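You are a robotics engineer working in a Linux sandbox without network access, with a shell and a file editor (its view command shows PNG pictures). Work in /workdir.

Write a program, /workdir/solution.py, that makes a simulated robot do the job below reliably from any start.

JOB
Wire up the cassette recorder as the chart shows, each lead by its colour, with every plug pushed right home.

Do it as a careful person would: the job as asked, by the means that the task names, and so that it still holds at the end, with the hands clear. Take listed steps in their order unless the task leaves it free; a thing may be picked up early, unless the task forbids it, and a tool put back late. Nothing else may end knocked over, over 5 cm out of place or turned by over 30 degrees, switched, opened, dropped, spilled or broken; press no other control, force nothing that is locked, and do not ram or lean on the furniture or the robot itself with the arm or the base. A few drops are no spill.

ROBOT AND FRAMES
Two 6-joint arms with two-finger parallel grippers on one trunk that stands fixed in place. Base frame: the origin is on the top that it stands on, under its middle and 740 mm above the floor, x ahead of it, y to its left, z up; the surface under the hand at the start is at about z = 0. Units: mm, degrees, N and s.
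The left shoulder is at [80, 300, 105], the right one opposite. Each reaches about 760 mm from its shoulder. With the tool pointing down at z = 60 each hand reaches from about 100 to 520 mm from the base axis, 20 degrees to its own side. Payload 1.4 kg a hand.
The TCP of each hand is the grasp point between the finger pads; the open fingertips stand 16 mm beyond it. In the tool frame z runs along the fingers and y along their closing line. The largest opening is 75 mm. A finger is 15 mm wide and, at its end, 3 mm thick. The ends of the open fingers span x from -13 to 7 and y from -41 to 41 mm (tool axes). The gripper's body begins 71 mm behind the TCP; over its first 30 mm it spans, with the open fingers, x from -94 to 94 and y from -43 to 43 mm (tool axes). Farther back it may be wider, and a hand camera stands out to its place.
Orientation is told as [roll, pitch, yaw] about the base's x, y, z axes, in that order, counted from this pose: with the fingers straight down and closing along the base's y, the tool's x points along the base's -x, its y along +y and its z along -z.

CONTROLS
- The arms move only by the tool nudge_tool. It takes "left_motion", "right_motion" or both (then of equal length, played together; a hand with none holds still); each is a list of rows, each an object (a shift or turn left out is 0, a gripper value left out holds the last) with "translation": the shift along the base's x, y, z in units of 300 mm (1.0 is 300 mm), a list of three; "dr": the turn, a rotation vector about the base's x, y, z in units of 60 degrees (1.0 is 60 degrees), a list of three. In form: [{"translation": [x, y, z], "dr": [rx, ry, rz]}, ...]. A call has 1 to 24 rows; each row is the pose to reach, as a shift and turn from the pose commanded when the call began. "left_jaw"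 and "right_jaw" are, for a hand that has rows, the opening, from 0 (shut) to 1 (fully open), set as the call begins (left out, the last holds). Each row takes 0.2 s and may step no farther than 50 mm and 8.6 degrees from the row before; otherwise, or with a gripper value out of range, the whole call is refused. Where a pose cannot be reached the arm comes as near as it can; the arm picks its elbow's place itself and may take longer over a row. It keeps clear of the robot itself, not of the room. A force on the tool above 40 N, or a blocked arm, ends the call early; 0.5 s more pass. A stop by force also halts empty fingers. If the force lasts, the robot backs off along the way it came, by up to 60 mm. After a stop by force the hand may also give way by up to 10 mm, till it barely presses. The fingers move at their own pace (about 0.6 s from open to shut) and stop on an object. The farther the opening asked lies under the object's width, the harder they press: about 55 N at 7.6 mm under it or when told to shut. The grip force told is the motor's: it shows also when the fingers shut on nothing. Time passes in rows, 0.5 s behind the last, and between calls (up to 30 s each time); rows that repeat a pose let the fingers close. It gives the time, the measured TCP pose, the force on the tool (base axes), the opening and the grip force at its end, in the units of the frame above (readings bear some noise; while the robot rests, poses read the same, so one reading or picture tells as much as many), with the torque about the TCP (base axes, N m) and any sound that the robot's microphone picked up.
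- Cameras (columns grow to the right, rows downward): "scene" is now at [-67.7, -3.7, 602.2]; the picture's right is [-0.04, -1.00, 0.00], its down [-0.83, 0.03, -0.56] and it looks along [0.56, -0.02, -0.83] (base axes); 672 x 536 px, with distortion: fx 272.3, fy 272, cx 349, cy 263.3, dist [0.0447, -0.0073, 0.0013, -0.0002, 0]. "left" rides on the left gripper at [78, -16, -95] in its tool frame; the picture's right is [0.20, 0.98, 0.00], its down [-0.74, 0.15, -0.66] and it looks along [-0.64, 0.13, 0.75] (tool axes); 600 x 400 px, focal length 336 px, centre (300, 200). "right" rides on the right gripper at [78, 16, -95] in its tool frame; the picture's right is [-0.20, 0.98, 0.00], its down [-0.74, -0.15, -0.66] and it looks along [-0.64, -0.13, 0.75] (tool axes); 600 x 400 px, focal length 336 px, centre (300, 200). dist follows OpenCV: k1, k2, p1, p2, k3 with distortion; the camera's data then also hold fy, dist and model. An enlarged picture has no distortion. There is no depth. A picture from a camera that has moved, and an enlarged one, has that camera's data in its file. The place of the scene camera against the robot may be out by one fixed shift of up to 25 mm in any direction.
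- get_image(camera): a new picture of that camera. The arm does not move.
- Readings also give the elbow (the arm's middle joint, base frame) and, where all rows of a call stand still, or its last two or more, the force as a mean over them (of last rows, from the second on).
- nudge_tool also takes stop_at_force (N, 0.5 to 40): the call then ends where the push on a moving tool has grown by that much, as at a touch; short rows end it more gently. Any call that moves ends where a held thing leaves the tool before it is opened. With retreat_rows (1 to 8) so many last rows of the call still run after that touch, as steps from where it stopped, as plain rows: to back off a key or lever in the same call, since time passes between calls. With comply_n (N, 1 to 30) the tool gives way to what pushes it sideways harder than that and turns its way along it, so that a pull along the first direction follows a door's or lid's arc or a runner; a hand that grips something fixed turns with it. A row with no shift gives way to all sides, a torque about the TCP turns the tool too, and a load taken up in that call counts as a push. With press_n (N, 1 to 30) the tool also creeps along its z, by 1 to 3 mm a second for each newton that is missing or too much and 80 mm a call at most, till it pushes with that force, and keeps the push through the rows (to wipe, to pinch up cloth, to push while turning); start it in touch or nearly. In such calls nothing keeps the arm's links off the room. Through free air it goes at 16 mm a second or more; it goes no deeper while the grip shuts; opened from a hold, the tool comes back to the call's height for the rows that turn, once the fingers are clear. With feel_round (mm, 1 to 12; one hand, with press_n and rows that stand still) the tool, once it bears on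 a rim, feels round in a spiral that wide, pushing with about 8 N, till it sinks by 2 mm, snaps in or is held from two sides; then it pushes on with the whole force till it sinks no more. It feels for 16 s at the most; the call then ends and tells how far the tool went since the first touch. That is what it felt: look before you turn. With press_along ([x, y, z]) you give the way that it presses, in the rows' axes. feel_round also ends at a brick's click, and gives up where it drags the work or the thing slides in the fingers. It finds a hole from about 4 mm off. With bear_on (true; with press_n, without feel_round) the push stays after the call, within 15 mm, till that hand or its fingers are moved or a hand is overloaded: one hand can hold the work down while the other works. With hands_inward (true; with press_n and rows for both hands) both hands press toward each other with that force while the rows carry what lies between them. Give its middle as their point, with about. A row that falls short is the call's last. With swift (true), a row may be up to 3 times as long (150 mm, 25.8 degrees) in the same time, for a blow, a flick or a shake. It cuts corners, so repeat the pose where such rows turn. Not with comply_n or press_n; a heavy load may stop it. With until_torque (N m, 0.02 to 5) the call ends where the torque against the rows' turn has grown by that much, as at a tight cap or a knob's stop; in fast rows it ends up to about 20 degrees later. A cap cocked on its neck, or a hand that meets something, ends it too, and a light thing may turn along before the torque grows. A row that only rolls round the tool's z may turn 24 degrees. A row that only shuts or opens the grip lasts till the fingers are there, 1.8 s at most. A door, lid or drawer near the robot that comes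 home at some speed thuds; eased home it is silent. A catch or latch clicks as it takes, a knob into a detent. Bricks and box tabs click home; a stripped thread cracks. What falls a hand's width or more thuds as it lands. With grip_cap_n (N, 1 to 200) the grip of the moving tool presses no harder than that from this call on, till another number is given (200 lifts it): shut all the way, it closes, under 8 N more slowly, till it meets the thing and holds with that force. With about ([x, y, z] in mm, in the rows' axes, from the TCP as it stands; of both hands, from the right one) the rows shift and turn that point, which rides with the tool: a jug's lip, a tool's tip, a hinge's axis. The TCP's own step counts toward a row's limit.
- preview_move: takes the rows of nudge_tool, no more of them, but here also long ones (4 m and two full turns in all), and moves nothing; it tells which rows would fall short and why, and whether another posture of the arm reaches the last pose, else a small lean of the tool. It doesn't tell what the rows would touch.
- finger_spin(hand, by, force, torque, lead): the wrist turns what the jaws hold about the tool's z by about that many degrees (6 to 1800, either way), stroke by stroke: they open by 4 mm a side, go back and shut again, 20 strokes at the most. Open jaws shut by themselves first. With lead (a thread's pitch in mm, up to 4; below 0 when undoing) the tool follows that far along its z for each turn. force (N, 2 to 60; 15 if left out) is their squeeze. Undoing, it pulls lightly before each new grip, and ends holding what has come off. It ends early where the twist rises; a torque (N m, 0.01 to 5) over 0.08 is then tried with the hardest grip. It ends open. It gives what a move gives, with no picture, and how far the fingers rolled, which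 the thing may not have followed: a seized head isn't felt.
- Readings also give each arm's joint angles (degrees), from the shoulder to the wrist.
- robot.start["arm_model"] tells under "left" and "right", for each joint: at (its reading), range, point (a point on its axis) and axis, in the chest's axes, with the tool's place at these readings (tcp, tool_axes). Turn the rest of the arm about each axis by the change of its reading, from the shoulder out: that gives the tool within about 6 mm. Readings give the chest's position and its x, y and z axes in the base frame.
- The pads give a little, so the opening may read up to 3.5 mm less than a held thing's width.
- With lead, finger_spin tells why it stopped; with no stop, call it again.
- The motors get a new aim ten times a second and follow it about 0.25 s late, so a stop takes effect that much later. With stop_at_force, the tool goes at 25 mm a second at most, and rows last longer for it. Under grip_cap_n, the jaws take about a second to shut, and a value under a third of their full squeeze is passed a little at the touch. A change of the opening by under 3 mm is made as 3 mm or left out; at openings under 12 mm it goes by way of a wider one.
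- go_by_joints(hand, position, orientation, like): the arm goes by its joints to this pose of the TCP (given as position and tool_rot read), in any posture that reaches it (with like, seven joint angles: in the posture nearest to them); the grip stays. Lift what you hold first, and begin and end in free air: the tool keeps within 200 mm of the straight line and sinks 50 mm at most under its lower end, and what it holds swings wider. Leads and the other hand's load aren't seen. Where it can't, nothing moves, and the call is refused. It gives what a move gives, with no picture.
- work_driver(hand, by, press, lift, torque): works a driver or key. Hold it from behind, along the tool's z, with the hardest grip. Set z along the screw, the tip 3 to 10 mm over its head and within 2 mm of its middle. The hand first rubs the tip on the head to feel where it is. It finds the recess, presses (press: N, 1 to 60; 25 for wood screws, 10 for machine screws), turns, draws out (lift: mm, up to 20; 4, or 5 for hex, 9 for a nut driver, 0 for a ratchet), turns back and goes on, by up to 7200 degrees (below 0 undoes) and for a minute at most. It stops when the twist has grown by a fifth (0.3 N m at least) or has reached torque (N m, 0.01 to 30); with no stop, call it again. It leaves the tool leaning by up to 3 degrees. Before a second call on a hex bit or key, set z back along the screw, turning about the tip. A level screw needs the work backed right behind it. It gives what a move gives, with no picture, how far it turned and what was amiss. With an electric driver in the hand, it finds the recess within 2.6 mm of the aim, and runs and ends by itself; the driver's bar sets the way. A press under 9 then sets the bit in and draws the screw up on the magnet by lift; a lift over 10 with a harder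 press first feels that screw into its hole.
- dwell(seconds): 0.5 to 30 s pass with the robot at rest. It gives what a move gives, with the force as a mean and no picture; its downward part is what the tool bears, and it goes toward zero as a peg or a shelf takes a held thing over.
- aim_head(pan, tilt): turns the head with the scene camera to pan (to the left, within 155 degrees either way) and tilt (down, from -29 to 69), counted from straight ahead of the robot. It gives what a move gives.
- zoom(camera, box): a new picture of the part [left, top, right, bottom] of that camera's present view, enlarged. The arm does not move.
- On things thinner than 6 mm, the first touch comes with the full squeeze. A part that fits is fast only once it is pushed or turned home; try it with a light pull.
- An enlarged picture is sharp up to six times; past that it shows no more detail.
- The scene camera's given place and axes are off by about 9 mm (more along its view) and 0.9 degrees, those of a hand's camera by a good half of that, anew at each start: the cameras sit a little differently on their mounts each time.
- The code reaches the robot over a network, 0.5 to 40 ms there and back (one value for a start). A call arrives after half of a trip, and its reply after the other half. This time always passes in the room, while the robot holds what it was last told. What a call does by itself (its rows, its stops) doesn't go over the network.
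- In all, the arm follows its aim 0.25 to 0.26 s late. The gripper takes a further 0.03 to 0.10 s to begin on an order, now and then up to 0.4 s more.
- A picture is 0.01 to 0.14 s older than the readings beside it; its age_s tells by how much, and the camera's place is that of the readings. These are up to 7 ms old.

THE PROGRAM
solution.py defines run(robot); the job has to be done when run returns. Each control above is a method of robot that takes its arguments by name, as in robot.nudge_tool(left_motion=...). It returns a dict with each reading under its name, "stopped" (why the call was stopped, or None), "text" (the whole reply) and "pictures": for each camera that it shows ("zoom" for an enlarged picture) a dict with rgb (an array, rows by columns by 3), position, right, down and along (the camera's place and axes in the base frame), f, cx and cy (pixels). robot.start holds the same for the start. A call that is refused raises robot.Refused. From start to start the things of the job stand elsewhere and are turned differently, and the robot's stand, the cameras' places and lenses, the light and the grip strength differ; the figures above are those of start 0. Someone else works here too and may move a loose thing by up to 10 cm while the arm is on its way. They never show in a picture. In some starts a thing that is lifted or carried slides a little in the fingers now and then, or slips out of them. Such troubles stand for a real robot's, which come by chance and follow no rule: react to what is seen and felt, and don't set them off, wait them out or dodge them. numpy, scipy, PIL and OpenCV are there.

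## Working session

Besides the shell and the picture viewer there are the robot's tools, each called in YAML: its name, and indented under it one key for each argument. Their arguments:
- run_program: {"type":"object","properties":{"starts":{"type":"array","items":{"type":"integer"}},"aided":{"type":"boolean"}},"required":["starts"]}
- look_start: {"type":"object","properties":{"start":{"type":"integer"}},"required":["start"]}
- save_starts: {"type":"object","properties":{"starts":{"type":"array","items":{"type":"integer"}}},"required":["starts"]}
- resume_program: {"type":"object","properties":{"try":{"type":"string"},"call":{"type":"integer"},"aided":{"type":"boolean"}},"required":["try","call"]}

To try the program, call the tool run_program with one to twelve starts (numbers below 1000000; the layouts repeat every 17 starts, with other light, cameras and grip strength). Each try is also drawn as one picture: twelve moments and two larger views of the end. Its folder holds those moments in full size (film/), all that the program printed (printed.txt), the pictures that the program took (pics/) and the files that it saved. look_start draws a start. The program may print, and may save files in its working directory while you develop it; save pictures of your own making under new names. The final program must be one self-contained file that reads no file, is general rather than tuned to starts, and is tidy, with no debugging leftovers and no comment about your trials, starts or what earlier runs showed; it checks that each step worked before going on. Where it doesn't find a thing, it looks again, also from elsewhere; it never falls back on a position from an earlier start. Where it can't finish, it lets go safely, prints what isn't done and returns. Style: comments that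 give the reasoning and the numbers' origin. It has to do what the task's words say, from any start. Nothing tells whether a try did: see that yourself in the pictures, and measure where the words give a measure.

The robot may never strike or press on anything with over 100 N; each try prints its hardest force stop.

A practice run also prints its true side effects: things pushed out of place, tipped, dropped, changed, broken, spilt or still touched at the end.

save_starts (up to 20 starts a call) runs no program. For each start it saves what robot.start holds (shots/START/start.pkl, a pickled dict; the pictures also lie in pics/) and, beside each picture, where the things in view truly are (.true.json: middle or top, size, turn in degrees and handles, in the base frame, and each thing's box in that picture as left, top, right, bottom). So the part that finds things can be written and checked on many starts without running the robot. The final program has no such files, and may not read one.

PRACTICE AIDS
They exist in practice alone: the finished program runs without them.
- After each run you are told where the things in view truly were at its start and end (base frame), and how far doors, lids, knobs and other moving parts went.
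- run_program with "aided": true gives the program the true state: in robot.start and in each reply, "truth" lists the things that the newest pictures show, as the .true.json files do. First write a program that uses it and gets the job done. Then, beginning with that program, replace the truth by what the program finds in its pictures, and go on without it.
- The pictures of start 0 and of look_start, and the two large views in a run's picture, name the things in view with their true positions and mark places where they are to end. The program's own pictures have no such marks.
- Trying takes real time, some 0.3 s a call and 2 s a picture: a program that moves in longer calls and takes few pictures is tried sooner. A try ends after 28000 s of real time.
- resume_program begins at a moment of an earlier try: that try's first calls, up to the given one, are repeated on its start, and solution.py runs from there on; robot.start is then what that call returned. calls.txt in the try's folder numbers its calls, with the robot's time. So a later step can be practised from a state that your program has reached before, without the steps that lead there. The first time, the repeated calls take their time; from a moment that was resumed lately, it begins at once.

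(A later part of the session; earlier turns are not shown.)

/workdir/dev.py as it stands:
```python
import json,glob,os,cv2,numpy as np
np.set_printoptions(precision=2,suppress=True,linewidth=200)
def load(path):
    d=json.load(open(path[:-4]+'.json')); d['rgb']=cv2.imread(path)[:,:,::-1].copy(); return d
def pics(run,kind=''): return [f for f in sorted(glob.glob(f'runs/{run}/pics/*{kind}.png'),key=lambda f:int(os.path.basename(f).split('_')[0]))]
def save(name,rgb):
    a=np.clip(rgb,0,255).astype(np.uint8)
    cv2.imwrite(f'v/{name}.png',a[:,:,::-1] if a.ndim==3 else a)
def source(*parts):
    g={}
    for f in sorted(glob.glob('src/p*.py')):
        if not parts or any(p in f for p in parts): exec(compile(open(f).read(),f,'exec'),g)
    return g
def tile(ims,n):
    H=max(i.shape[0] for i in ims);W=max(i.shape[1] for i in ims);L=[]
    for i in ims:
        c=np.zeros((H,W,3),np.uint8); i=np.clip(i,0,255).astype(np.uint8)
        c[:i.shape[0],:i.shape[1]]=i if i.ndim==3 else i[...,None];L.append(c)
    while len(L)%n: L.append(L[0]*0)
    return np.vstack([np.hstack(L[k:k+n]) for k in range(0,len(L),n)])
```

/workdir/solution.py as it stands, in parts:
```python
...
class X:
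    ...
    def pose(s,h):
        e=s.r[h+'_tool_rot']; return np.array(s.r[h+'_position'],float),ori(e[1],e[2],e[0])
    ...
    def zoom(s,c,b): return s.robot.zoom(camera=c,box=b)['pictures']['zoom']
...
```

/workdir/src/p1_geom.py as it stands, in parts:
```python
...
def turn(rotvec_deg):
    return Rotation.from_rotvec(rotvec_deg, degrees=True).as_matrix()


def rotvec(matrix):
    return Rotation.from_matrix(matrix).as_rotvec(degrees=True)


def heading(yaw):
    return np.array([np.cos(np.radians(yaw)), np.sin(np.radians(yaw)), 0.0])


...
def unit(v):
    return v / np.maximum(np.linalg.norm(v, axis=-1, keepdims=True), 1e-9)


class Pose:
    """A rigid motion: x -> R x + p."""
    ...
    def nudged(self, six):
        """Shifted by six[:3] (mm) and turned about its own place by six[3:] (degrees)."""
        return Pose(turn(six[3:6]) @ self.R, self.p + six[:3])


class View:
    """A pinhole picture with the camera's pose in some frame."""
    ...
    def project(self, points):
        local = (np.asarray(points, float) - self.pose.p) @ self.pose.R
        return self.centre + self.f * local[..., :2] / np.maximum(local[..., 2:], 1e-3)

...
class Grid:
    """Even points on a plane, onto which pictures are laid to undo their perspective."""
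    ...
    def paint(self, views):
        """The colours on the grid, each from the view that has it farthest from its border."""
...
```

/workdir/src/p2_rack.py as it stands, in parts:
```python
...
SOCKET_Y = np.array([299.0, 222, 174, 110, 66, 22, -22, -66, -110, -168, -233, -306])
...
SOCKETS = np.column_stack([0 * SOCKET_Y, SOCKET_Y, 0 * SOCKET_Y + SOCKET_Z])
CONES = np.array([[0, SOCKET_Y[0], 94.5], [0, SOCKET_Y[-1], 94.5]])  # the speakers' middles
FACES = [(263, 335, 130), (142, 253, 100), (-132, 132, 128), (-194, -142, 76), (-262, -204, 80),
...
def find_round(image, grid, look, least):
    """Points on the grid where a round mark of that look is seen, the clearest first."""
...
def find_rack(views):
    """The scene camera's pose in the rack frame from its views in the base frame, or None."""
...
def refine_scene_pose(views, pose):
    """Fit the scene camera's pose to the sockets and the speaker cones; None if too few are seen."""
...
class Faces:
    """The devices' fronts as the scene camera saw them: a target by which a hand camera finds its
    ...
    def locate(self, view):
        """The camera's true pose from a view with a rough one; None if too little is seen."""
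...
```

View /workdir/v/a.png

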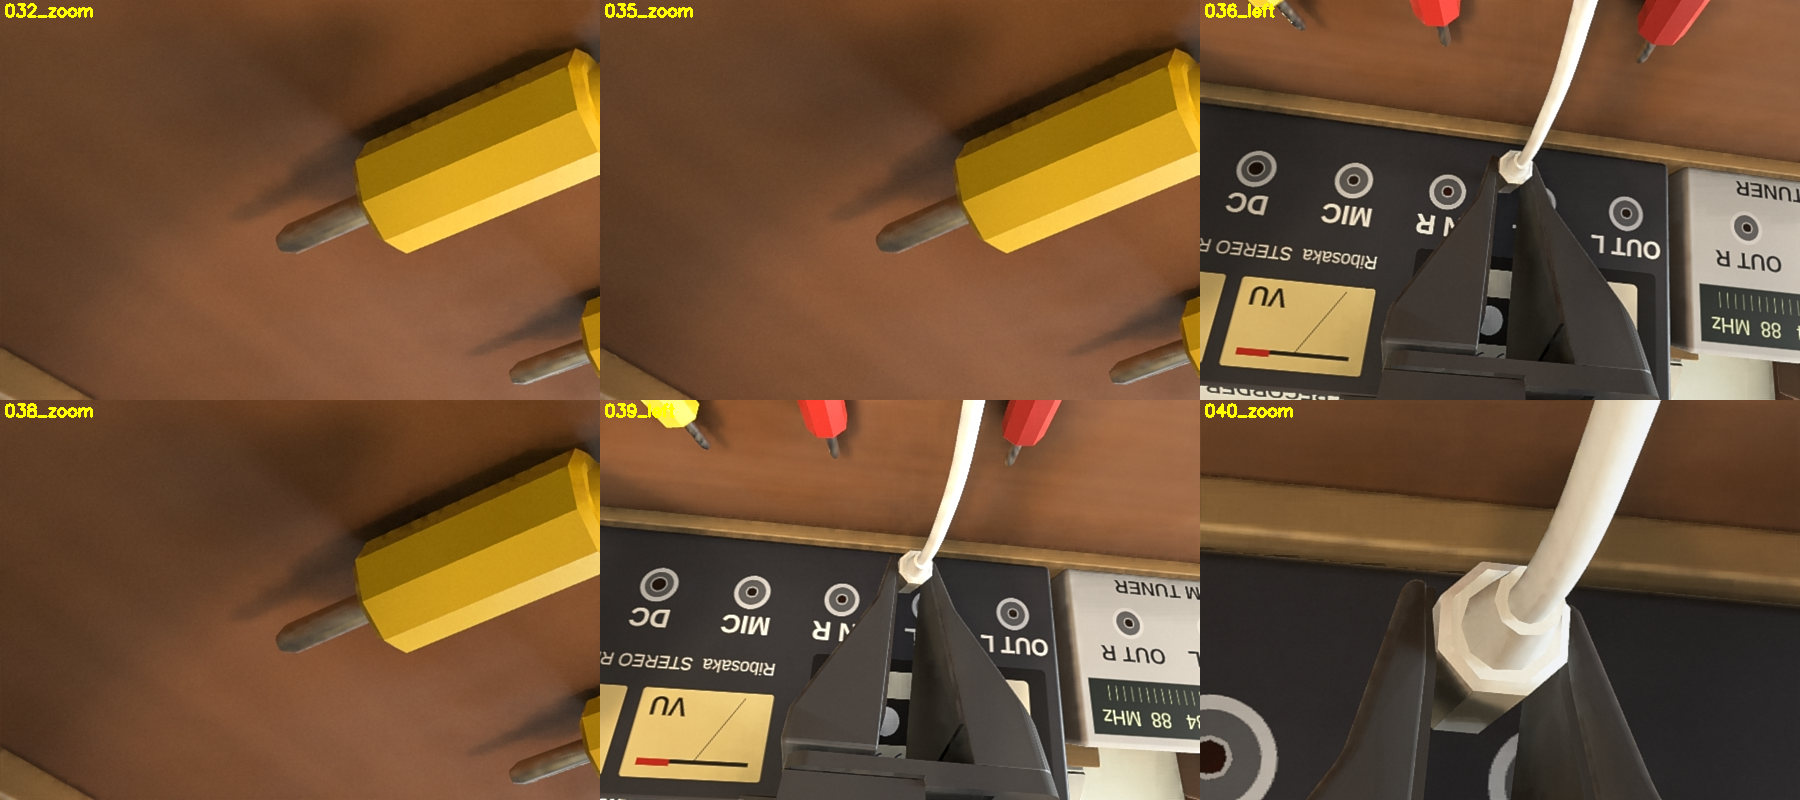

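```bash
cd /workdir; cat > src/p4_arm.py <<'E'
# ---------------------------------------------------------------- the arms

TOOL_DOWN = np.diag([-1.0, 1.0, -1.0])
JOINTS = [0, 1, 3, 4, 5, 6]  # the third of the seven readings belongs to no joint


def tool_axes(lean, yaw):
    """The tool with its fingers leaning forward by that much, toward that heading."""
    return turn(yaw * Z) @ turn(-lean * Y) @ TOOL_DOWN


class Arm:
    """One arm in the frame of its own readings."""

    def __init__(self, robot, side):
        self.robot, self.side = robot, side
        self.model = robot.start["arm_model"][side]
        self.chest = Pose(np.transpose(robot.start["chest axes"]), robot.start["chest position"])
        self.take(robot.start)
        self.aim = self.read  # what the motors were last told

    def take(self, reply):
        angles = Rotation.from_euler("xyz", reply[self.side + "_tool_rot"], degrees=True)
        self.read = Pose(angles.as_matrix() @ TOOL_DOWN, reply[self.side + "_position"])
        self.joints = np.array(reply[self.side + "_joint angles"])[JOINTS]
        self.force = np.array(reply[self.side + "_ft_force"])
        self.width = reply[self.side + "_gripper_width"]
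        self.reply = reply

    def chain(self, joints):
        """The tool's pose at these joint angles, and each joint's axis and a point on it."""
        carried, axes, points = self.chest, [], []
        for angle, i in zip(joints, JOINTS):
            axis, point = unit(np.array(self.model["axis"][i])), np.array(self.model["point"][i])
            axes.append(carried.R @ axis)
            points.append(carried(point))
            R = turn(axis * (angle - self.model["at"][i]))
            carried = carried @ Pose(R, point - R @ point)
        tool = Pose(Rotation.from_matrix(np.transpose(self.model["tool_axes"])).as_matrix(),
                    self.model["tcp"])
        return carried @ tool, np.array(axes), np.array(points)

    def solve(self, pose):
        """The joint angles for a pose, nearest to the present ones."""
        joints = self.joints.copy()
        for _ in range(12):
            tool, axes, points = self.chain(joints)
            jacobian = np.vstack([np.radians(np.cross(axes, tool.p - points)).T, axes.T])
            step = np.linalg.lstsq(jacobian, np.r_[pose.p - tool.p, rotvec(pose.R @ tool.R.T)], rcond=1e-4)[0]
            joints += step / max(1, abs(step).max() / 15)
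            if abs(step).max() < 1e-3:
                break
        return joints

    def rows(self, poses):
        return [{"translation": ((pose.p - self.aim.p) / 300).tolist(),
                 "dr": (rotvec(pose.R @ self.aim.R.T) / 60).tolist()} for pose in poses]

    def send(self, poses, jaw=None, **options):
        """Play these poses as rows.  False if the arm was stopped or fell short."""
        for first in range(0, len(poses), 24):
            batch = poses[first:first + 24]
            request = {self.side + "_motion": self.rows(batch), **options}
            if jaw is not None:
                request[self.side + "_jaw"] = jaw / 75
            reply = self.robot.nudge_tool(**request)
            self.take(reply)
            if reply["stopped"] or self.side + " hand out of reach" in reply["text"]:
                self.aim = self.read
                return False
            self.aim = batch[-1]
        return True

    def line(self, start, end, step=30.0):
        """Poses from one to the other, in steps well under a row's 50 mm and 8.6 degrees."""
        twist = rotvec(end.R @ start.R.T)
        count = int(np.ceil(max(np.linalg.norm(end.p - start.p) / step, np.linalg.norm(twist) / 7, 1)))
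        return [start.nudged(np.r_[end.p - start.p, twist] * k / count) for k in range(1, count + 1)]


E
cat > e.py <<'E'
import pickle
np.set_printoptions(precision=2,suppress=True,linewidth=200)
def run(robot):
    a=Arm(robot,'left'); log=[]
    def rec(tag):
        log.append((tag,a.solve(a.aim),a.solve(a.read),a.force,np.array(a.reply['left_torque']),a.read.p-a.aim.p,rotvec(a.read.R@a.aim.R.T),a.chain(a.joints)[1:],a.read.p))
    def go(p,R,**k): a.send(a.line(a.aim,Pose(R,p))+[Pose(R,p)]*k.pop('hold',1),**k)
    def shake(amps,rep,sg=np.array([1,1,1,1,1,1.])):
        q=a.solve(a.aim); base=a.chain(q)[0]; fix=a.aim@base.inv(); c=a.aim
        a.send([fix@a.chain(q+sg*s*(-1)**i)[0] for i,s in enumerate(amps) for _ in range(rep)]+[c])
    R=tool_axes(40,0)
    go([330,200,120],R,jaw=0); go([350,100,60],R)
    rng=np.random.default_rng(0)
    for name,amps,rep in (('none',[],1),('a',np.linspace(1.0,.2,8),1),('b',np.linspace(.8,.15,8),2),('c',np.linspace(1.3,.1,16),1)):
        for k in range(6):
            go(np.array([350,100,60])+rng.uniform(-6,6,3),R); 
            if len(amps): shake(amps,rep)
            rec(name)
    go([370,110,60],R); go([370,110,30],R); go([370,110,0],R); rec('f')
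    for d in ([0,0,-10,0,0,0],[10,0,-15,0,0,0],[-10,0,-15,0,0,0],[0,10,-15,0,0,0],[0,-10,-15,0,0,0],[0,0,-15,0,4,0],[0,0,-15,0,-4,0],[0,0,-15,4,0,0],[0,0,-15,-4,0,0],[0,0,-15,0,0,4],[0,0,-25,0,0,0]):
        P=Pose(R,[370,110,0]).nudged(np.array(d,float)); go(P.p,P.R,hold=4); rec('f')
    go([350,110,60],R)
    pickle.dump(log,open('log.pkl','wb'))
E
cat src/p1* src/p4* e.py > solution.py
```

```text
(no output)
```

run_program:
  starts: [0,4,9]

```text
start 0: the program ran to its end; ended at 108 s after 59 calls; force stops 0; side effects: none; picture: runs/011_start0/film.png
truly, at the start (base frame, mm): white lead middle [229.0, 98.0, 3.0]; white plug middle [316.0, 151.0, 6.0], turned -76.0 degrees; white plug middle [331.0, 93.0, 6.0], turned -76.0 degrees; red lead middle [215.0, -8.0, 3.0]; red plug middle [310.0, 31.0, 6.0], turned -85.0 degrees; red plug middle [315.0, -28.0, 6.0], turned -85.0 degrees; blue lead middle [177.0, 239.0, 3.0]; blue plug middle [276.0, 262.0, 6.0], turned -94.0 degrees; blue plug middle [272.0, 202.0, 6.0], turned -94.0 degrees; green lead middle [245.0, -361.0, 3.0]; green plug middle [324.0, -298.0, 6.0], turned -69.0 degrees; green plug middle [346.0, -353.0, 6.0], turned -69.0 degrees; yellow lead middle [227.0, -121.0, 3.0]; yellow plug middle [318.0, -75.0, 6.0], turned -81.0 degrees; yellow plug middle [328.0, -134.0, 6.0], turned -81.0 degrees; black lead middle [196.0, -199.0, 3.0]
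truly, at the end (base frame, mm): white lead middle [229.0, 98.0, 3.0]; white plug middle [316.0, 151.0, 6.0], turned -76.0 degrees; white plug middle [331.0, 93.0, 6.0], turned -76.0 degrees; red lead middle [215.0, -8.0, 3.0]; red plug middle [310.0, 31.0, 6.0], turned -85.0 degrees; red plug middle [315.0, -28.0, 6.0], turned -85.0 degrees; blue lead middle [177.0, 239.0, 3.0]; blue plug middle [276.0, 262.0, 6.0], turned -94.0 degrees; blue plug middle [272.0, 202.0, 6.0], turned -94.0 degrees; green lead middle [245.0, -361.0, 3.0]; green plug middle [324.0, -298.0, 6.0], turned -69.0 degrees; green plug middle [346.0, -353.0, 6.0], turned -69.0 degrees; yellow lead middle [227.0, -121.0, 3.0]; yellow plug middle [318.0, -75.0, 6.0], turned -81.0 degrees; yellow plug middle [328.0, -134.0, 6.0], turned -81.0 degrees; black lead middle [196.0, -199.0, 3.0]

start 4: the program ran to its end; ended at 102 s after 59 calls; force stops 13, the hardest at 71 N; side effects: none; picture: runs/011_start4/film.png
truly, at the start (base frame, mm): white lead middle [169.0, 125.0, 3.0]; white plug middle [270.0, 140.0, 6.0], turned -99.0 degrees; white plug middle [261.0, 81.0, 6.0], turned -99.0 degrees; red lead middle [159.0, 29.0, 3.0]; red plug middle [261.0, 40.0, 6.0], turned -101.0 degrees; red plug middle [249.0, -19.0, 6.0], turned -101.0 degrees; blue lead middle [183.0, 243.0, 3.0]; blue plug middle [285.0, 243.0, 6.0], turned -108.0 degrees; blue plug middle [267.0, 185.0, 6.0], turned -108.0 degrees; green lead middle [206.0, -335.0, 3.0]; green plug middle [303.0, -305.0, 6.0], turned -90.0 degrees; green plug middle [303.0, -365.0, 6.0], turned -90.0 degrees; yellow lead middle [151.0, -121.0, 3.0]; yellow plug middle [239.0, -69.0, 6.0], turned -77.0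 degrees; yellow plug middle [253.0, -127.0, 6.0], turned -77.0 degrees; black lead middle [208.0, -194.0, 3.0]
truly, at the end (base frame, mm): white lead middle [169.0, 125.0, 3.0]; white plug middle [270.0, 140.0, 6.0], turned -99.0 degrees; white plug middle [261.0, 81.0, 6.0], turned -99.0 degrees; red lead middle [159.0, 29.0, 3.0]; red plug middle [261.0, 40.0, 6.0], turned -101.0 degrees; red plug middle [249.0, -19.0, 6.0], turned -101.0 degrees; blue lead middle [183.0, 243.0, 3.0]; blue plug middle [285.0, 243.0, 6.0], turned -108.0 degrees; blue plug middle [267.0, 185.0, 6.0], turned -108.0 degrees; green lead middle [206.0, -335.0, 3.0]; green plug middle [303.0, -305.0, 6.0], turned -90.0 degrees; green plug middle [303.0, -365.0, 6.0], turned -90.0 degrees; yellow lead middle [151.0, -121.0, 3.0]; yellow plug middle [239.0, -69.0, 6.0], turned -77.0 degrees; yellow plug middle [253.0, -127.0, 6.0], turned -77.0 degrees; black lead middle [208.0, -194.0, 3.0]

start 9: the program ran to its end; ended at 105 s after 59 calls; force stops 4, the hardest at 50 N; side effects: none; picture: runs/011_start9/film.png
truly, at the start (base frame, mm): white lead middle [225.0, 121.0, 3.0]; white plug middle [303.0, 186.0, 6.0], turned -67.0 degrees; white plug middle [326.0, 131.0, 6.0], turned -67.0 degrees; red lead middle [241.0, 33.0, 3.0]; red plug middle [336.0, 71.0, 6.0], turned -86.0 degrees; red plug middle [341.0, 11.0, 6.0], turned -86.0 degrees; blue lead middle [245.0, 328.0, 3.0]; blue plug middle [344.0, 352.0, 6.0], turned -94.0 degrees; blue plug middle [340.0, 292.0, 6.0], turned -94.0 degrees; green lead middle [194.0, -288.0, 3.0]; green plug middle [285.0, -241.0, 6.0], turned -80.0 degrees; green plug middle [295.0, -301.0, 6.0],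 turned -80.0 degrees; yellow lead middle [201.0, -78.0, 5.0]; yellow plug middle [292.0, -29.0, 6.0], turned -78.0 degrees; yellow plug middle [300.0, -86.0, 6.0], turned -79.0 degrees; black lead middle [217.0, -148.0, 4.0]
truly, at the end (base frame, mm): white lead middle [225.0, 121.0, 3.0]; white plug middle [303.0, 186.0, 6.0], turned -67.0 degrees; white plug middle [326.0, 131.0, 6.0], turned -67.0 degrees; red lead middle [241.0, 33.0, 3.0]; red plug middle [336.0, 71.0, 6.0], turned -86.0 degrees; red plug middle [341.0, 11.0, 6.0], turned -86.0 degrees; blue lead middle [245.0, 328.0, 3.0]; blue plug middle [344.0, 352.0, 6.0], turned -94.0 degrees; blue plug middle [340.0, 292.0, 6.0], turned -94.0 degrees; green lead middle [194.0, -288.0, 3.0]; green plug middle [285.0, -241.0, 6.0], turned -80.0 degrees; green plug middle [295.0, -301.0, 6.0], turned -80.0 degrees; yellow lead middle [201.0, -78.0, 5.0]; yellow plug middle [292.0, -29.0, 6.0], turned -78.0 degrees; yellow plug middle [300.0, -86.0, 6.0], turned -79.0 degrees; black lead middle [217.0, -148.0, 4.0]
```

```bash
cd /workdir; ls runs/011_start0; cat > t.py <<'E'
from dev import *
import pickle
for s in (0,4,9):
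    L=pickle.load(open(glob.glob(f'runs/011_start{s}/**/log.pkl',recursive=True)[0],'rb'))
    print('start',s)
    for n in ('none','a','b','c'):
        d=np.array([l[5] for l in L if l[0]==n]); q=np.array([l[2]-l[1] for l in L if l[0]==n])
        print(n,'mean',d.mean(0),'sd',d.std(0),'q mean',q.mean(0),'sd',q.std(0))
    A=[];B=[]
    for l in L:
        if l[0]=='f':
            ax,pt=l[7]; tau=-(np.cross(ax,l[8]-pt)/1000@l[3]+ax@l[4])
            dq=l[1]-l[2]; A.append(dq);B.append(tau)
            if s!=0 and len(A)<5: print('  ',l[8],l[3],dq,tau)
    A=np.array(A);B=np.array(B)
    print('K Nm/rad',[np.polyfit(np.radians(A[:,j]),B[:,j],1).round(2) for j in range(6)], [round(np.corrcoef(A[:,j],B[:,j])[0,1],2) for j in range(6)])
E
python3 t.py; grep -n -i "stop" runs/011_start4/calls.txt | head -5
```

```text
calls.txt
film
film.png
log.pkl
pics
printed.txt
solution.py
start 0
none mean [-0.67  0.73 -0.69] sd [1.43 1.48 2.1 ] q mean [-0.1  -0.03  0.09  0.14 -0.2  -0.04] sd [0.21 0.49 0.36 0.3  0.27 0.24]
a mean [-0.61  0.33 -1.59] sd [0.33 0.66 0.44] q mean [ 0.02  0.15  0.15 -0.07 -0.03 -0.12] sd [0.08 0.05 0.09 0.07 0.07 0.07]
b mean [-0.39  0.2  -1.32] sd [0.51 0.43 0.3 ] q mean [ 0.    0.14  0.11 -0.07 -0.04 -0.04] sd [0.09 0.02 0.07 0.13 0.08 0.21]
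c mean [-0.81  0.43 -0.96] sd [0.68 0.76 0.77] q mean [ 0.03  0.03  0.12  0.06 -0.02 -0.06] sd [0.07 0.05 0.16 0.09 0.07 0.11]
K Nm/rad [array([50.66, -0.74]), array([59.61,  1.6 ]), array([61.68,  0.13]), array([9.51, 0.01]), array([11.75,  0.1 ]), array([8.48, 0.02])] [np.float64(0.84), np.float64(0.9), np.float64(0.83), np.float64(0.7), np.float64(0.91), np.float64(0.91)]
start 4
none mean [-14.26  11.32  -0.48] sd [4.03 4.08 3.6 ] q mean [ 0.76 -1.28  0.28  4.7   1.22  0.58] sd [0.45 1.05 0.53 1.06 0.23 0.43]
a mean [-14.63  12.2   -0.54] sd [3.69 1.44 3.55] q mean [ 0.51 -1.43  0.34  4.84  0.84  0.48] sd [0.31 0.52 0.33 0.89 0.6  0.22]
b mean [-13.15  10.81  -1.38] sd [3.31 3.91 3.11] q mean [ 0.37 -1.17  0.35  4.22  0.45  0.18] sd [0.11 0.56 0.23 1.2  0.57 0.14]
c mean [-12.63  13.7   -0.7 ] sd [2.52 3.63 3.9 ] q mean [ 0.24 -1.27  0.32  4.61  1.03  0.25] sd [0.19 0.7  0.28 1.38 0.77 0.14]
   [330.6 120.9  49.9] [-0.4  0.6  0.6] [0. 0. 0. 0. 0. 0.] [ 0.11  0.12 -0.06 -0.13 -0.09  0.02]
   [333.4 120.6  46.6] [ 1.3 -0.6 -0.8] [0. 0. 0. 0. 0. 0.] [ 0.1  -0.25  0.11  0.15 -0.02 -0.01]
   [329.9 124.1  45.6] [-0.1  0.  -0.3] [0. 0. 0. 0. 0. 0.] [ 0.01 -0.12 -0.14 -0.07  0.01 -0.01]
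   [332.3 126.9  43.4] [-0.5  0.3  0.4] [0. 0. 0. 0. 0. 0.] [ 0.01  0.03 -0.11 -0.14 -0.01  0.02]
 ** On entry to DLASCL parameter number  4 had an illegal value
 ** On entry to DLASCL parameter number  4 had an illegal value
 ** On entry to DLASCL parameter number  4 had an illegal value
 ** On entry to DLASCL parameter number  4 had an illegal value
 ** On entry to DLASCL parameter number  5 had an illegal value
 ** On entry to DLASCL parameter number  4 had an illegal value
numpy/lib/_polynomial_impl.py:674: RuntimeWarning: invalid value encountered in divide
  lhs /= scale
Traceback (most recent call last):
  File "/workdir/t.py", line 16, in <module>
    print('K Nm/rad',[np.polyfit(np.radians(A[:,j]),B[:,j],1).round(2) for j in range(6)], [round(np.corrcoef(A[:,j],B[:,j])[0,1],2) for j in range(6)])
                      ~~~~~~~~~~^^^^^^^^^^^^^^^^^^^^^^^^^^^^^
numpy.linalg.LinAlgError: SVD did not converge in Linear Least Squares
```

```bash
cd /workdir; python3 -c "
import cv2
a=cv2.imread('runs/011_start4/film.png'); cv2.imwrite('v/a.png',a[600:])"; cat > t.py <<'E'
from dev import *
import pickle
g=source('p1','p2'); globals().update(g)
# rack place in all layouts, from the start picture: board's rings are too small, so use the hand cameras' rings
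for i in range(17):
    s=pickle.load(open(f'shots/{i}/start.pkl','rb')); out=[]
    for c in ('left','right'):
        v=View.of(s['pictures'][c]); best=None
        for d in range(340,460,15):
            G=Grid([d,500,90],-Y,-Z,(1000,110),0.8); r=find_round(G.paint([v])[0],G,RING_LOOK,.8)
            if len(r) and (best is None or len(r)>len(best)): best=v.hit(v.project(r),2,35)
        out.append(None if best is None else best[:3,:2].round().tolist())
    print(i,out)
E
python3 t.py
```

```text
0 [[[404.0, 127.0], [405.0, 175.0], [405.0, 252.0]], [[408.0, -279.0], [405.0, -352.0], [413.0, -155.0]]]
1 [[[391.0, 132.0], [395.0, 178.0]], [[414.0, -277.0], [425.0, -149.0], [408.0, -350.0]]]
2 [[[414.0, 273.0], [411.0, 347.0], [420.0, 165.0]], [[406.0, -196.0], [411.0, -268.0], [401.0, -136.0]]]
3 [[[405.0, 350.0], [402.0, 277.0], [397.0, 133.0]], [[423.0, -178.0], [424.0, -110.0], [420.0, -256.0]]]
4 [[[362.0, 179.0], [357.0, 255.0], [365.0, 132.0]], [[354.0, -157.0], [353.0, -216.0], [352.0, -281.0]]]
5 [[[406.0, 133.0], [407.0, 179.0], [409.0, 255.0]], [[414.0, -275.0], [412.0, -350.0], [418.0, -148.0]]]
6 [[[398.0, 133.0], [400.0, 180.0], [404.0, 255.0]], [[409.0, -296.0], [409.0, -371.0], [408.0, -176.0]]]
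7 [None, [[401.0, -255.0], [408.0, -312.0], [391.0, -171.0]]]
8 [[[412.0, 172.0], [408.0, 298.0]], [[415.0, -155.0], [409.0, -298.0]]]
9 [[[399.0, 308.0]], [[413.0, -310.0]]]
10 [[[409.0, 131.0], [411.0, 70.0], [408.0, 177.0]], [[405.0, -352.0], [409.0, -276.0], [414.0, -144.0]]]
11 [None, [[395.0, -255.0], [394.0, -125.0], [395.0, -312.0]]]
12 [[[411.0, 195.0]], [[416.0, -274.0], [411.0, -346.0]]]
13 [[[404.0, 132.0], [404.0, 179.0], [404.0, 252.0]], [[404.0, -274.0], [394.0, -153.0]]]
14 [[[410.0, 244.0], [424.0, 111.0], [419.0, 163.0]], [[417.0, -273.0], [419.0, -144.0], [416.0, -349.0]]]
15 [[[418.0, 167.0], [419.0, 248.0], [417.0, 115.0]], [[402.0, -359.0], [403.0, -282.0], [406.0, -152.0]]]
16 [[[399.0, 127.0], [401.0, 175.0]], [[401.0, -281.0], [402.0, -158.0], [401.0, -355.0]]]
```

View /workdir/v/a.png

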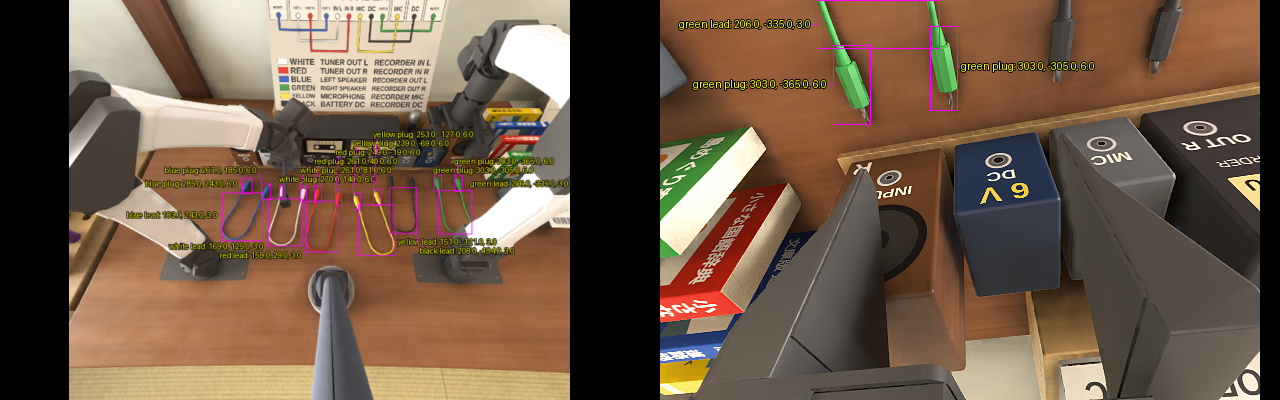

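```bash
cd /workdir; cat > t.py <<'E'
from dev import *
g=source('p1','p2','p4'); globals().update(g)
g['CONES'][:]=[[0,299,93.6],[0,-304.8,93.1]]
vs=[View.of(load(f)) for f in pics('003_start0','zoom')[:3]]
p=find_rack(vs); p=refine_scene_pose(vs,p); rack=vs[0].pose@p.inv()
# correct texture by the fitted stretch and shear
F=Faces([v.at(p) for v in vs])
flat=Pose(turn(rotvec(rack.R)*Z),rack.p*[1,1,0]); print(rack.p,rotvec(rack.R))
import pickle
s=pickle.load(open('shots/0/start.pkl','rb'))
tool=Pose(Rotation.from_euler('xyz',s['left_tool_rot'],degrees=True).as_matrix()@TOOL_DOWN,s['left_position'])
mount=tool.inv()@View.of(s['pictures']['left']).pose; print(mount.p,mount.R)
for f in pics('008_start0','left')+pics('010_start0','left'):
    v=View.of(load(f)); g0=flat.inv()@v.pose; q=F.locate(v.at(g0))
    P,d=F.last[3:]; px=v.at(q).project(P+d); Q=P.copy(); Q[:,2]+=(P[:,2]-35)*-.0157; Q[:,1]+=(P[:,2]-35)*.0103
    q=q.nudged(least_squares(lambda x:(v.at(q.nudged(x)).hit(px,0,0)-Q)[:,1:].ravel(),np.zeros(6),loss='soft_l1',f_scale=.2).x)
    for n,c in (('read',g0),('true',q)):
        t=c@mount.inv(); print(f[-12:],n,t.p,Rotation.from_matrix(t.R@TOOL_DOWN).as_euler('xyz',degrees=True), 'flare corner',t([-88,0,-60]),t([-66,0,-47]))
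E
python3 t.py
```

```text
[406.1  -55.77   0.51] [ 0.05  0.65 -1.32]
[ 78.39 -16.56 -93.97] [[ 0.2  -0.74 -0.64]
 [ 0.98  0.15  0.13]
 [ 0.   -0.66  0.75]]
021_left.png read [-89.06 142.26  16.38] [  0.66 -41.72  15.09] flare corner [-64.02 148.3  119.73] [-71.56 146.42  95.38]
021_left.png true [-86.22 131.95  15.89] [  0.77 -41.11  14.62] flare corner [-60.02 137.95 118.95] [-67.84 136.1   94.69]
029_left.png read [-58.07  68.63  49.64] [ -1.19 -39.8    1.12] flare corner [-28.89  70.44 152.06] [-37.46  70.   127.99]
029_left.png true [-57.1   59.5   46.86] [ -1.05 -39.83   0.82] flare corner [-27.96  61.02 149.29] [-36.53  60.66 125.22]
036_left.png read [-35.43  57.5   46.41] [  0.96 -36.16  -3.82] flare corner [  0.08  54.12 146.77] [ -9.97  55.01 123.29]
036_left.png true [-37.87  44.82  43.41] [  1.27 -36.02  -4.82] flare corner [ -2.21  40.48 143.67] [-12.3   41.62 120.22]
039_left.png read [-41.32  61.46  48.71] [  2.78 -30.6   -5.29] flare corner [  3.45  54.39 145.09] [ -8.76  56.15 122.72]
039_left.png true [-45.86  48.02  46.58] [  3.08 -30.44  -6.32] flare corner [ -0.98  39.81 142.82] [-13.22  41.86 120.48]
```

```bash
cd /workdir; python3 - <<'E'
import re
s=open('src/p2_rack.py').read()
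s=s.replace("CONES = np.array([[0, SOCKET_Y[0], 94.5], [0, SOCKET_Y[-1], 94.5]])","CONES = np.array([[0, 299.0, 93.6], [0, -304.8, 93.1]])")
open('src/p2_rack.py','w').write(s)
s=open('src/p4_arm.py').read()
s+='''    def move(self, pose, step=30.0, jaw=None, settle=False):
        poses = self.line(self.aim, pose, step)
        return self.send(poses + (self.shake(pose) if settle else []) + [pose], jaw)

    def shake(self, pose):
        """Friction holds each joint up to half a degree off its aim, which is 3 mm at the fingers.
        A fading shake of all joints leaves them at their aims, to about half a millimetre."""
        joints = self.solve(pose)
        return [self.chain(joints + size * (-1) ** k)[0] for k, size in enumerate(np.linspace(1.0, 0.2, 8))]


'''
open('src/p4_arm.py','w').write(s.replace("for k in range(1, count + 1)]\n\n\n","for k in range(1, count + 1)]\n\n"))
E
cat > src/p5_hand.py <<'E'
class Hand:
    """An arm in the rack frame, with its readings put right by what its camera sees."""

    def __init__(self, robot, side):
        self.robot, self.side, self.arm = robot, side, Arm(robot, side)
        self.out = 1 if side == "left" else -1  # the way along y that is its own side
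        self.mount = self.arm.read.inv() @ View.of(robot.start["pictures"][side]).pose
        self.base = Pose(np.eye(3), np.zeros(3))  # the base frame in the rack frame
        self.faces = None
        self.error = Pose(np.eye(3), np.zeros(3))  # true less read: a turn about the TCP and a shift
        self.sag = np.zeros(6)  # read less aimed, at rest

    @property
    def pose(self):
        read = self.base @ self.arm.read
        return Pose(self.error.R @ read.R, read.p + self.error.p)

    def aim_for(self, pose):
        """The command that brings the tool to that true pose."""
        read = self.base.inv() @ Pose(self.error.R.T @ pose.R, pose.p - self.error.p)
        return read.nudged(-self.sag)

    def go(self, pose, step=30.0, jaw=None, settle=False):
        done = self.arm.move(self.aim_for(pose), step, jaw, settle)
        if done and settle:
            read, aim = self.arm.read, self.arm.aim
            self.sag = np.r_[read.p - aim.p, rotvec(read.R @ aim.R.T)]
        return done

    def picture(self, box=None):
        """A view of the hand's camera, with the pose that it is believed to have."""
        if box is None:
            picture = self.robot.get_image(camera=self.side)["pictures"][self.side]
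        else:
            picture = self.robot.zoom(camera=self.side, box=box)["pictures"]["zoom"]
        return View.of(picture).at(self.pose @ self.mount)

    def look(self):
        """Find the true pose by the devices' fronts.  Gives the view, or None if they weren't found."""
        view = self.picture()
        camera = self.faces.locate(view)
        if camera is None:
            return None
        tool, read = camera @ self.mount.inv(), self.base @ self.arm.read
        self.error = Pose(tool.R @ read.R.T, tool.p - read.p)
        return view.at(camera)

    def park(self):
        """Up and aside, where the arm hides nothing from the scene camera."""
        arm = self.arm
        if arm.read.p[2] < 150:
            lean = max(20.0, np.degrees(np.arcsin(arm.read.R[0, 2])))
            arm.move(Pose(tool_axes(lean, 0), [min(arm.read.p[0], 300), arm.read.p[1], 170]))
        arm.move(Pose(tool_axes(55, 10 * self.out), [290, 350 * self.out, 280]), step=45)


def scene_zoom(robot, camera, point, half_width):
    """An enlarged scene picture about a point of camera's frame, that wide (mm) to each side."""
    size = np.array(camera.rgb.shape[1::-1])
    depth = (np.asarray(point) - camera.pose.p) @ camera.pose.R[:, 2]
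    half = max(camera.f * half_width / depth, size[0] / 12) * size / size[0]
    middle = np.clip(camera.project(point), half, size - half)
    box = np.r_[middle - half, middle + half].astype(int).tolist()
    return View.of(robot.zoom(camera="scene", box=box)["pictures"]["zoom"]).at(camera.pose)


E
cat > xs.py <<'E'
import pickle
np.set_printoptions(precision=2,suppress=True,linewidth=200)
def setup(robot):
    H=[Hand(robot,'left'),Hand(robot,'right')]
    for h in H: h.park()
    robot.aim_head(pan=0,tilt=52)
    cam=View.of(robot.get_image(camera='scene')['pictures']['scene'])
    vs=[scene_zoom(robot,cam,[370,y,20],250) for y in (280,-40,-340)]
    p=find_rack(vs); c=cam.at(p)
    vs=[scene_zoom(robot,c,[0,y,65],150) for y in (235,0,-235)]
    p=refine_scene_pose(vs,p); rack=cam.pose@p.inv()
    flat=Pose(turn(rotvec(rack.R)*Z),rack.p*[1,1,0]); print('rack',rack.p,rotvec(rack.R))
    F=Faces([v.at(p) for v in vs])
    for h in H: h.faces=F; h.base=flat.inv()
    return H,cam.at(p),F
def eul(R): return Rotation.from_matrix(R@TOOL_DOWN).as_euler('xyz',degrees=True)
def show(h,tag=''):
    print(tag,h.side[0],h.arm.reply['time_s'],'p',h.pose.p,eul(h.pose.R),'F',h.arm.force,'err',h.error.p,rotvec(h.error.R),h.arm.reply['stopped'] or '')
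E
cat > e.py <<'E'
def run(robot):
    H,cam,F=setup(robot)
    for h in H:
        for y in (290,200,110,20):
            h.go(Pose(tool_axes(42,0),[-90,y*h.out,110]),jaw=75 if y==290 else 0)
            if y==290: h.picture([160,90,460,290] if h.out>0 else [140,90,440,290])
            h.go(Pose(tool_axes(42,0),[-75,y*h.out,60]),jaw=0)
            ok=h.look(); show(h,str(ok is not None))
        if h.out>0:
            for lean in (35,40,45):
                h.go(Pose(tool_axes(lean,0),[-55,44,45]),settle=True); h.look()
                h.go(Pose(tool_axes(lean,0),[-55,44,44]),settle=True); h.look()
                for x in range(-47,0,4):
                    h.go(Pose(tool_axes(lean,0),[x,44,44]))
                    if h.arm.force[0]<-4: break
                h.look(); show(h,f'lean {lean}')
                h.go(Pose(tool_axes(lean,0),[-55,44,44]))
            for lean in (42,46,50):
                h.go(Pose(tool_axes(lean,0),[-45,250,45]),settle=True); h.look()
                for z in range(30,-5,-4):
                    h.go(Pose(tool_axes(lean,0),[-45,250,z]))
                    if h.arm.force[2]>3: break
                h.look(); show(h,f'down lean {lean}')
                h.go(Pose(tool_axes(lean,0),[-45,250,45]))
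        h.park()
E
cat src/p* xs.py e.py > solution.py
```

```text
(no output)
```

run_program:
  starts: [0,10]

```text
start 0: the program ran to its end; ended at 113 s after 113 calls; force stops 0; side effects: none; picture: runs/012_start0/film.png
truly, at the start (base frame, mm): white lead middle [229.0, 98.0, 3.0]; white plug middle [316.0, 151.0, 6.0], turned -76.0 degrees; white plug middle [331.0, 93.0, 6.0], turned -76.0 degrees; red lead middle [215.0, -8.0, 3.0]; red plug middle [310.0, 31.0, 6.0], turned -85.0 degrees; red plug middle [315.0, -28.0, 6.0], turned -85.0 degrees; blue lead middle [177.0, 239.0, 3.0]; blue plug middle [276.0, 262.0, 6.0], turned -94.0 degrees; blue plug middle [272.0, 202.0, 6.0], turned -94.0 degrees; green lead middle [245.0, -361.0, 3.0]; green plug middle [324.0, -298.0, 6.0], turned -69.0 degrees; green plug middle [346.0, -353.0, 6.0], turned -69.0 degrees; yellow lead middle [227.0, -121.0, 3.0]; yellow plug middle [318.0, -75.0, 6.0], turned -81.0 degrees; yellow plug middle [328.0, -134.0, 6.0], turned -81.0 degrees; black lead middle [196.0, -199.0, 3.0]
truly, at the end (base frame, mm): white lead middle [229.0, 98.0, 3.0]; white plug middle [316.0, 151.0, 6.0], turned -76.0 degrees; white plug middle [331.0, 93.0, 6.0], turned -76.0 degrees; red lead middle [215.0, -8.0, 3.0]; red plug middle [310.0, 31.0, 6.0], turned -85.0 degrees; red plug middle [315.0, -28.0, 6.0], turned -85.0 degrees; blue lead middle [177.0, 239.0, 3.0]; blue plug middle [276.0, 262.0, 6.0], turned -94.0 degrees; blue plug middle [272.0, 202.0, 6.0], turned -94.0 degrees; green lead middle [245.0, -361.0, 3.0]; green plug middle [324.0, -298.0, 6.0], turned -69.0 degrees; green plug middle [346.0, -353.0, 6.0], turned -69.0 degrees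; yellow lead middle [227.0, -121.0, 3.0]; yellow plug middle [318.0, -75.0, 6.0], turned -81.0 degrees; yellow plug middle [328.0, -134.0, 6.0], turned -81.0 degrees; black lead middle [196.0, -199.0, 3.0]
rack [406.24 -54.71   0.74] [ 0.08  0.44 -1.28]
True l 12.1 p [-72.86 280.14  60.65] [ -0.54 -43.32   0.63] F [-0.3  0.1  0.4] err [ 1.77 -9.48 -1.85] [-0.17 -0.92  0.08] 
True l 15.0 p [-74.32 199.67  63.98] [  0.02 -42.11  -0.45] F [-0.7 -0.3  1.3] err [ 1.32 -9.8  -1.72] [-0.06 -0.51 -0.38] 
True l 17.9 p [-75.73 108.16  64.99] [ -0.51 -41.62   0.52] F [0.  0.4 1.5] err [ 0.27 -9.88 -0.91] [-0.01  0.48 -0.57] 
True l 20.9 p [-76.72  18.37  64.92] [ -0.48 -42.48   0.45] F [-1.1  0.1  0.7] err [-1.24 -9.66 -1.58] [ 0.08  0.53 -0.55] 
lean 35 l 31.6 p [-35.95  43.36  45.92] [ -0.11 -35.18  -0.21] F [-4.4  0.8  2.2] err [ -0.99 -10.88  -1.78] [ 0.16  0.62 -0.58] 
lean 40 l 46.0 p [-27.16  45.21  46.63] [  0.59 -39.98  -0.42] F [-5.3  2.7  1. ] err [ -1.36 -10.94  -1.77] [ 0.15  0.52 -0.58] 
lean 45 l 61.3 p [-19.95  44.64  44.99] [  0.16 -45.06  -0.09] F [-4.4  2.6  0.6] err [ -1.37 -10.87  -2.21] [ 0.04  0.34 -0.83] 
down lean 42 l 72.2 p [-42.07 249.35  14.11] [ -0.08 -42.51   0.03] F [-3.   1.3  4.5] err [ 3.94 -8.3  -1.59] [-0.13 -1.11 -0.17] 
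down lean 46 l 81.8 p [-42.78 248.17  13.55] [ -0.5  -46.53   0.2 ] F [-5.6  0.2  5.4] err [ 3.43 -9.68 -2.25] [-0.2  -0.93 -0.5 ] 
down lean 50 l 92.4 p [-42.29 249.13  12.92] [ -0.17 -50.24   0.1 ] F [-7.7  1.8  9.2] err [ 3.54 -9.42 -2.08] [-0.17 -0.94 -0.48] 
True r 100.3 p [ -82.38 -296.8    59.36] [ -1.31 -39.1   -0.2 ] F [0.9 0.2 1.1] err [-8.63 -5.79 -3.64] [-0.84  3.3  -1.11] 
True r 103.2 p [ -73.28 -202.66   61.46] [ -2.12 -43.29   1.8 ] F [-0.8  0.4  0.9] err [-6.45 -9.53 -4.14] [-2.2   2.17 -0.89] 
True r 106.1 p [ -72.46 -112.22   63.71] [ -1.03 -43.25   0.8 ] F [-0.1  1.   0.8] err [ -4.42 -12.99  -4.79] [-3.18  1.46 -0.86] 
True r 109.0 p [-72.5  -20.09  64.77] [ -0.45 -43.19   0.33] F [-0.8 -0.5  0.2] err [ -1.67 -14.41  -5.13] [-3.65  0.77 -0.83]

start 10: the program ran to its end; ended at 106 s after 105 calls; force stops 0; side effects: none; picture: runs/012_start10/film.png
truly, at the start (base frame, mm): white lead middle [168.0, 26.0, 4.0]; white plug middle [259.0, 72.0, 6.0], turned -81.0 degrees; white plug middle [268.0, 12.0, 7.0], turned -81.0 degrees; red lead middle [249.0, 26.0, 3.0]; red plug middle [348.0, 52.0, 6.0], turned -93.0 degrees; red plug middle [345.0, -8.0, 6.0], turned -93.0 degrees; blue lead middle [231.0, 240.0, 3.0]; blue plug middle [328.0, 272.0, 6.0], turned -89.0 degrees; blue plug middle [329.0, 212.0, 6.0], turned -89.0 degrees; green lead middle [175.0, -373.0, 3.0]; green plug middle [258.0, -313.0, 6.0], turned -71.0 degrees; green plug middle [277.0, -370.0, 6.0], turned -71.0 degrees; yellow lead middle [195.0, -104.0, 3.0]; yellow plug middle [286.0, -59.0, 6.0], turned -81.0 degrees; yellow plug middle [296.0, -118.0, 6.0], turned -81.0 degrees; black lead middle [258.0, -214.0, 3.0]
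truly, at the end (base frame, mm): white lead middle [168.0, 26.0, 4.0]; white plug middle [259.0, 72.0, 6.0], turned -81.0 degrees; white plug middle [268.0, 12.0, 7.0], turned -81.0 degrees; red lead middle [249.0, 26.0, 3.0]; red plug middle [348.0, 52.0, 6.0], turned -93.0 degrees; red plug middle [345.0, -8.0, 6.0], turned -93.0 degrees; blue lead middle [231.0, 240.0, 3.0]; blue plug middle [328.0, 272.0, 6.0], turned -89.0 degrees; blue plug middle [329.0, 212.0, 6.0], turned -89.0 degrees; green lead middle [175.0, -373.0, 3.0]; green plug middle [258.0, -313.0, 6.0], turned -71.0 degrees; green plug middle [277.0, -370.0, 6.0], turned -71.0 degrees; yellow lead middle [195.0, -104.0, 3.0]; yellow plug middle [286.0, -59.0, 6.0], turned -81.0 degrees; yellow plug middle [296.0, -118.0, 6.0], turned -81.0 degrees; black lead middle [258.0, -214.0, 3.0]
rack [397.73 -53.6   20.66] [-0.47 -0.27 -0.9 ]
True l 12.5 p [-94.97 282.26  63.41] [  0.93 -45.74  -2.46] F [0.3 0.2 0.3] err [-19.71  -6.69   0.01] [ 0.75 -3.26 -1.87] 
True l 15.5 p [-73.31 195.71  65.02] [ -0.72 -41.67   0.77] F [-0.5 -1.2  0.1] err [-20.57  -9.39   0.72] [ 0.45 -2.36 -2.11] 
True l 18.4 p [-76.09 106.    63.65] [ -0.61 -41.35   0.57] F [-0.5  0.   0.6] err [-22.12 -10.97   0.35] [ 0.34 -1.24 -2.17] 
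True l 21.3 p [-76.86  18.34  63.66] [ -0.83 -42.32   0.75] F [0.1 1.7 1.2] err [-23.55 -11.83  -2.04] [ 0.31 -1.11 -2.3 ] 
lean 35 l 31.2 p [-44.92  45.9   49.97] [  0.39 -34.7   -0.62] F [-4.6  1.5  1.9] err [-22.69 -11.56   0.07] [ 0.26 -1.2  -2.45] 
lean 40 l 42.8 p [-37.33  44.86  46.1 ] [  0.27 -40.22  -0.25] F [-4.6  1.2  1.2] err [-22.82 -11.42  -1.  ] [ 0.38 -1.21 -2.34] 
lean 45 l 56.0 p [-30.19  45.72  43.58] [  0.51 -45.22  -0.43] F [-4.9  2.1  2.3] err [-23.27 -11.18  -1.82] [ 0.46 -1.42 -2.4 ] 
down lean 42 l 64.2 p [-39.9  250.89  34.55] [  0.07 -44.24   0.41] F [-9.4  2.1  4.4] err [-18.54  -6.71   1.25] [ 0.73 -3.02 -1.89] 
down lean 46 l 74.6 p [-42.23 249.6   11.26] [ -0.16 -46.24  -0.16] F [-6.5  1.4  7.9] err [-18.29  -6.56   0.66] [ 0.73 -2.72 -2.09] 
down lean 50 l 85.1 p [-44.18 249.14   9.96] [ -0.05 -50.1    0.03] F [-7.4  0.7  7.1] err [-19.03  -7.59   0.26] [ 0.76 -2.58 -2.38] 
True r 93.0 p [ -77.35 -297.74   60.77] [ -1.56 -40.71  -0.03] F [ 1.4 -0.3  1.1] err [-3.33 -8.94 -3.63] [-1.17  1.69 -1.17] 
True r 95.8 p [ -72.48 -197.14   63.6 ] [ -0.06 -44.01   0.11] F [ 0.2 -0.3  0.5] err [-2.38 -9.12 -3.7 ] [-1.34  0.29 -0.89] 
True r 98.8 p [ -73.37 -108.57   66.15] [  0.26 -43.29  -0.15] F [0.4 0.3 0.4] err [-1.48 -9.63 -3.35] [-1.42 -0.38 -0.67] 
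True r 101.8 p [-72.79 -19.17  65.66] [  0.71 -43.27  -0.83] F [-0.8  0.5  0.3] err [-0.61 -9.24 -3.54] [-1.48 -1.04 -0.67]
```

```bash
cd /workdir; cat > t.py <<'E'
from dev import *
ims=[]
for s in (0,10):
    z=pics(f'012_start{s}','zoom')[6:]
    ims+= [load(f)['rgb'] for f in z]
save('a',tile(ims,2))
E
python3 t.py
```

```text
(no output)
```

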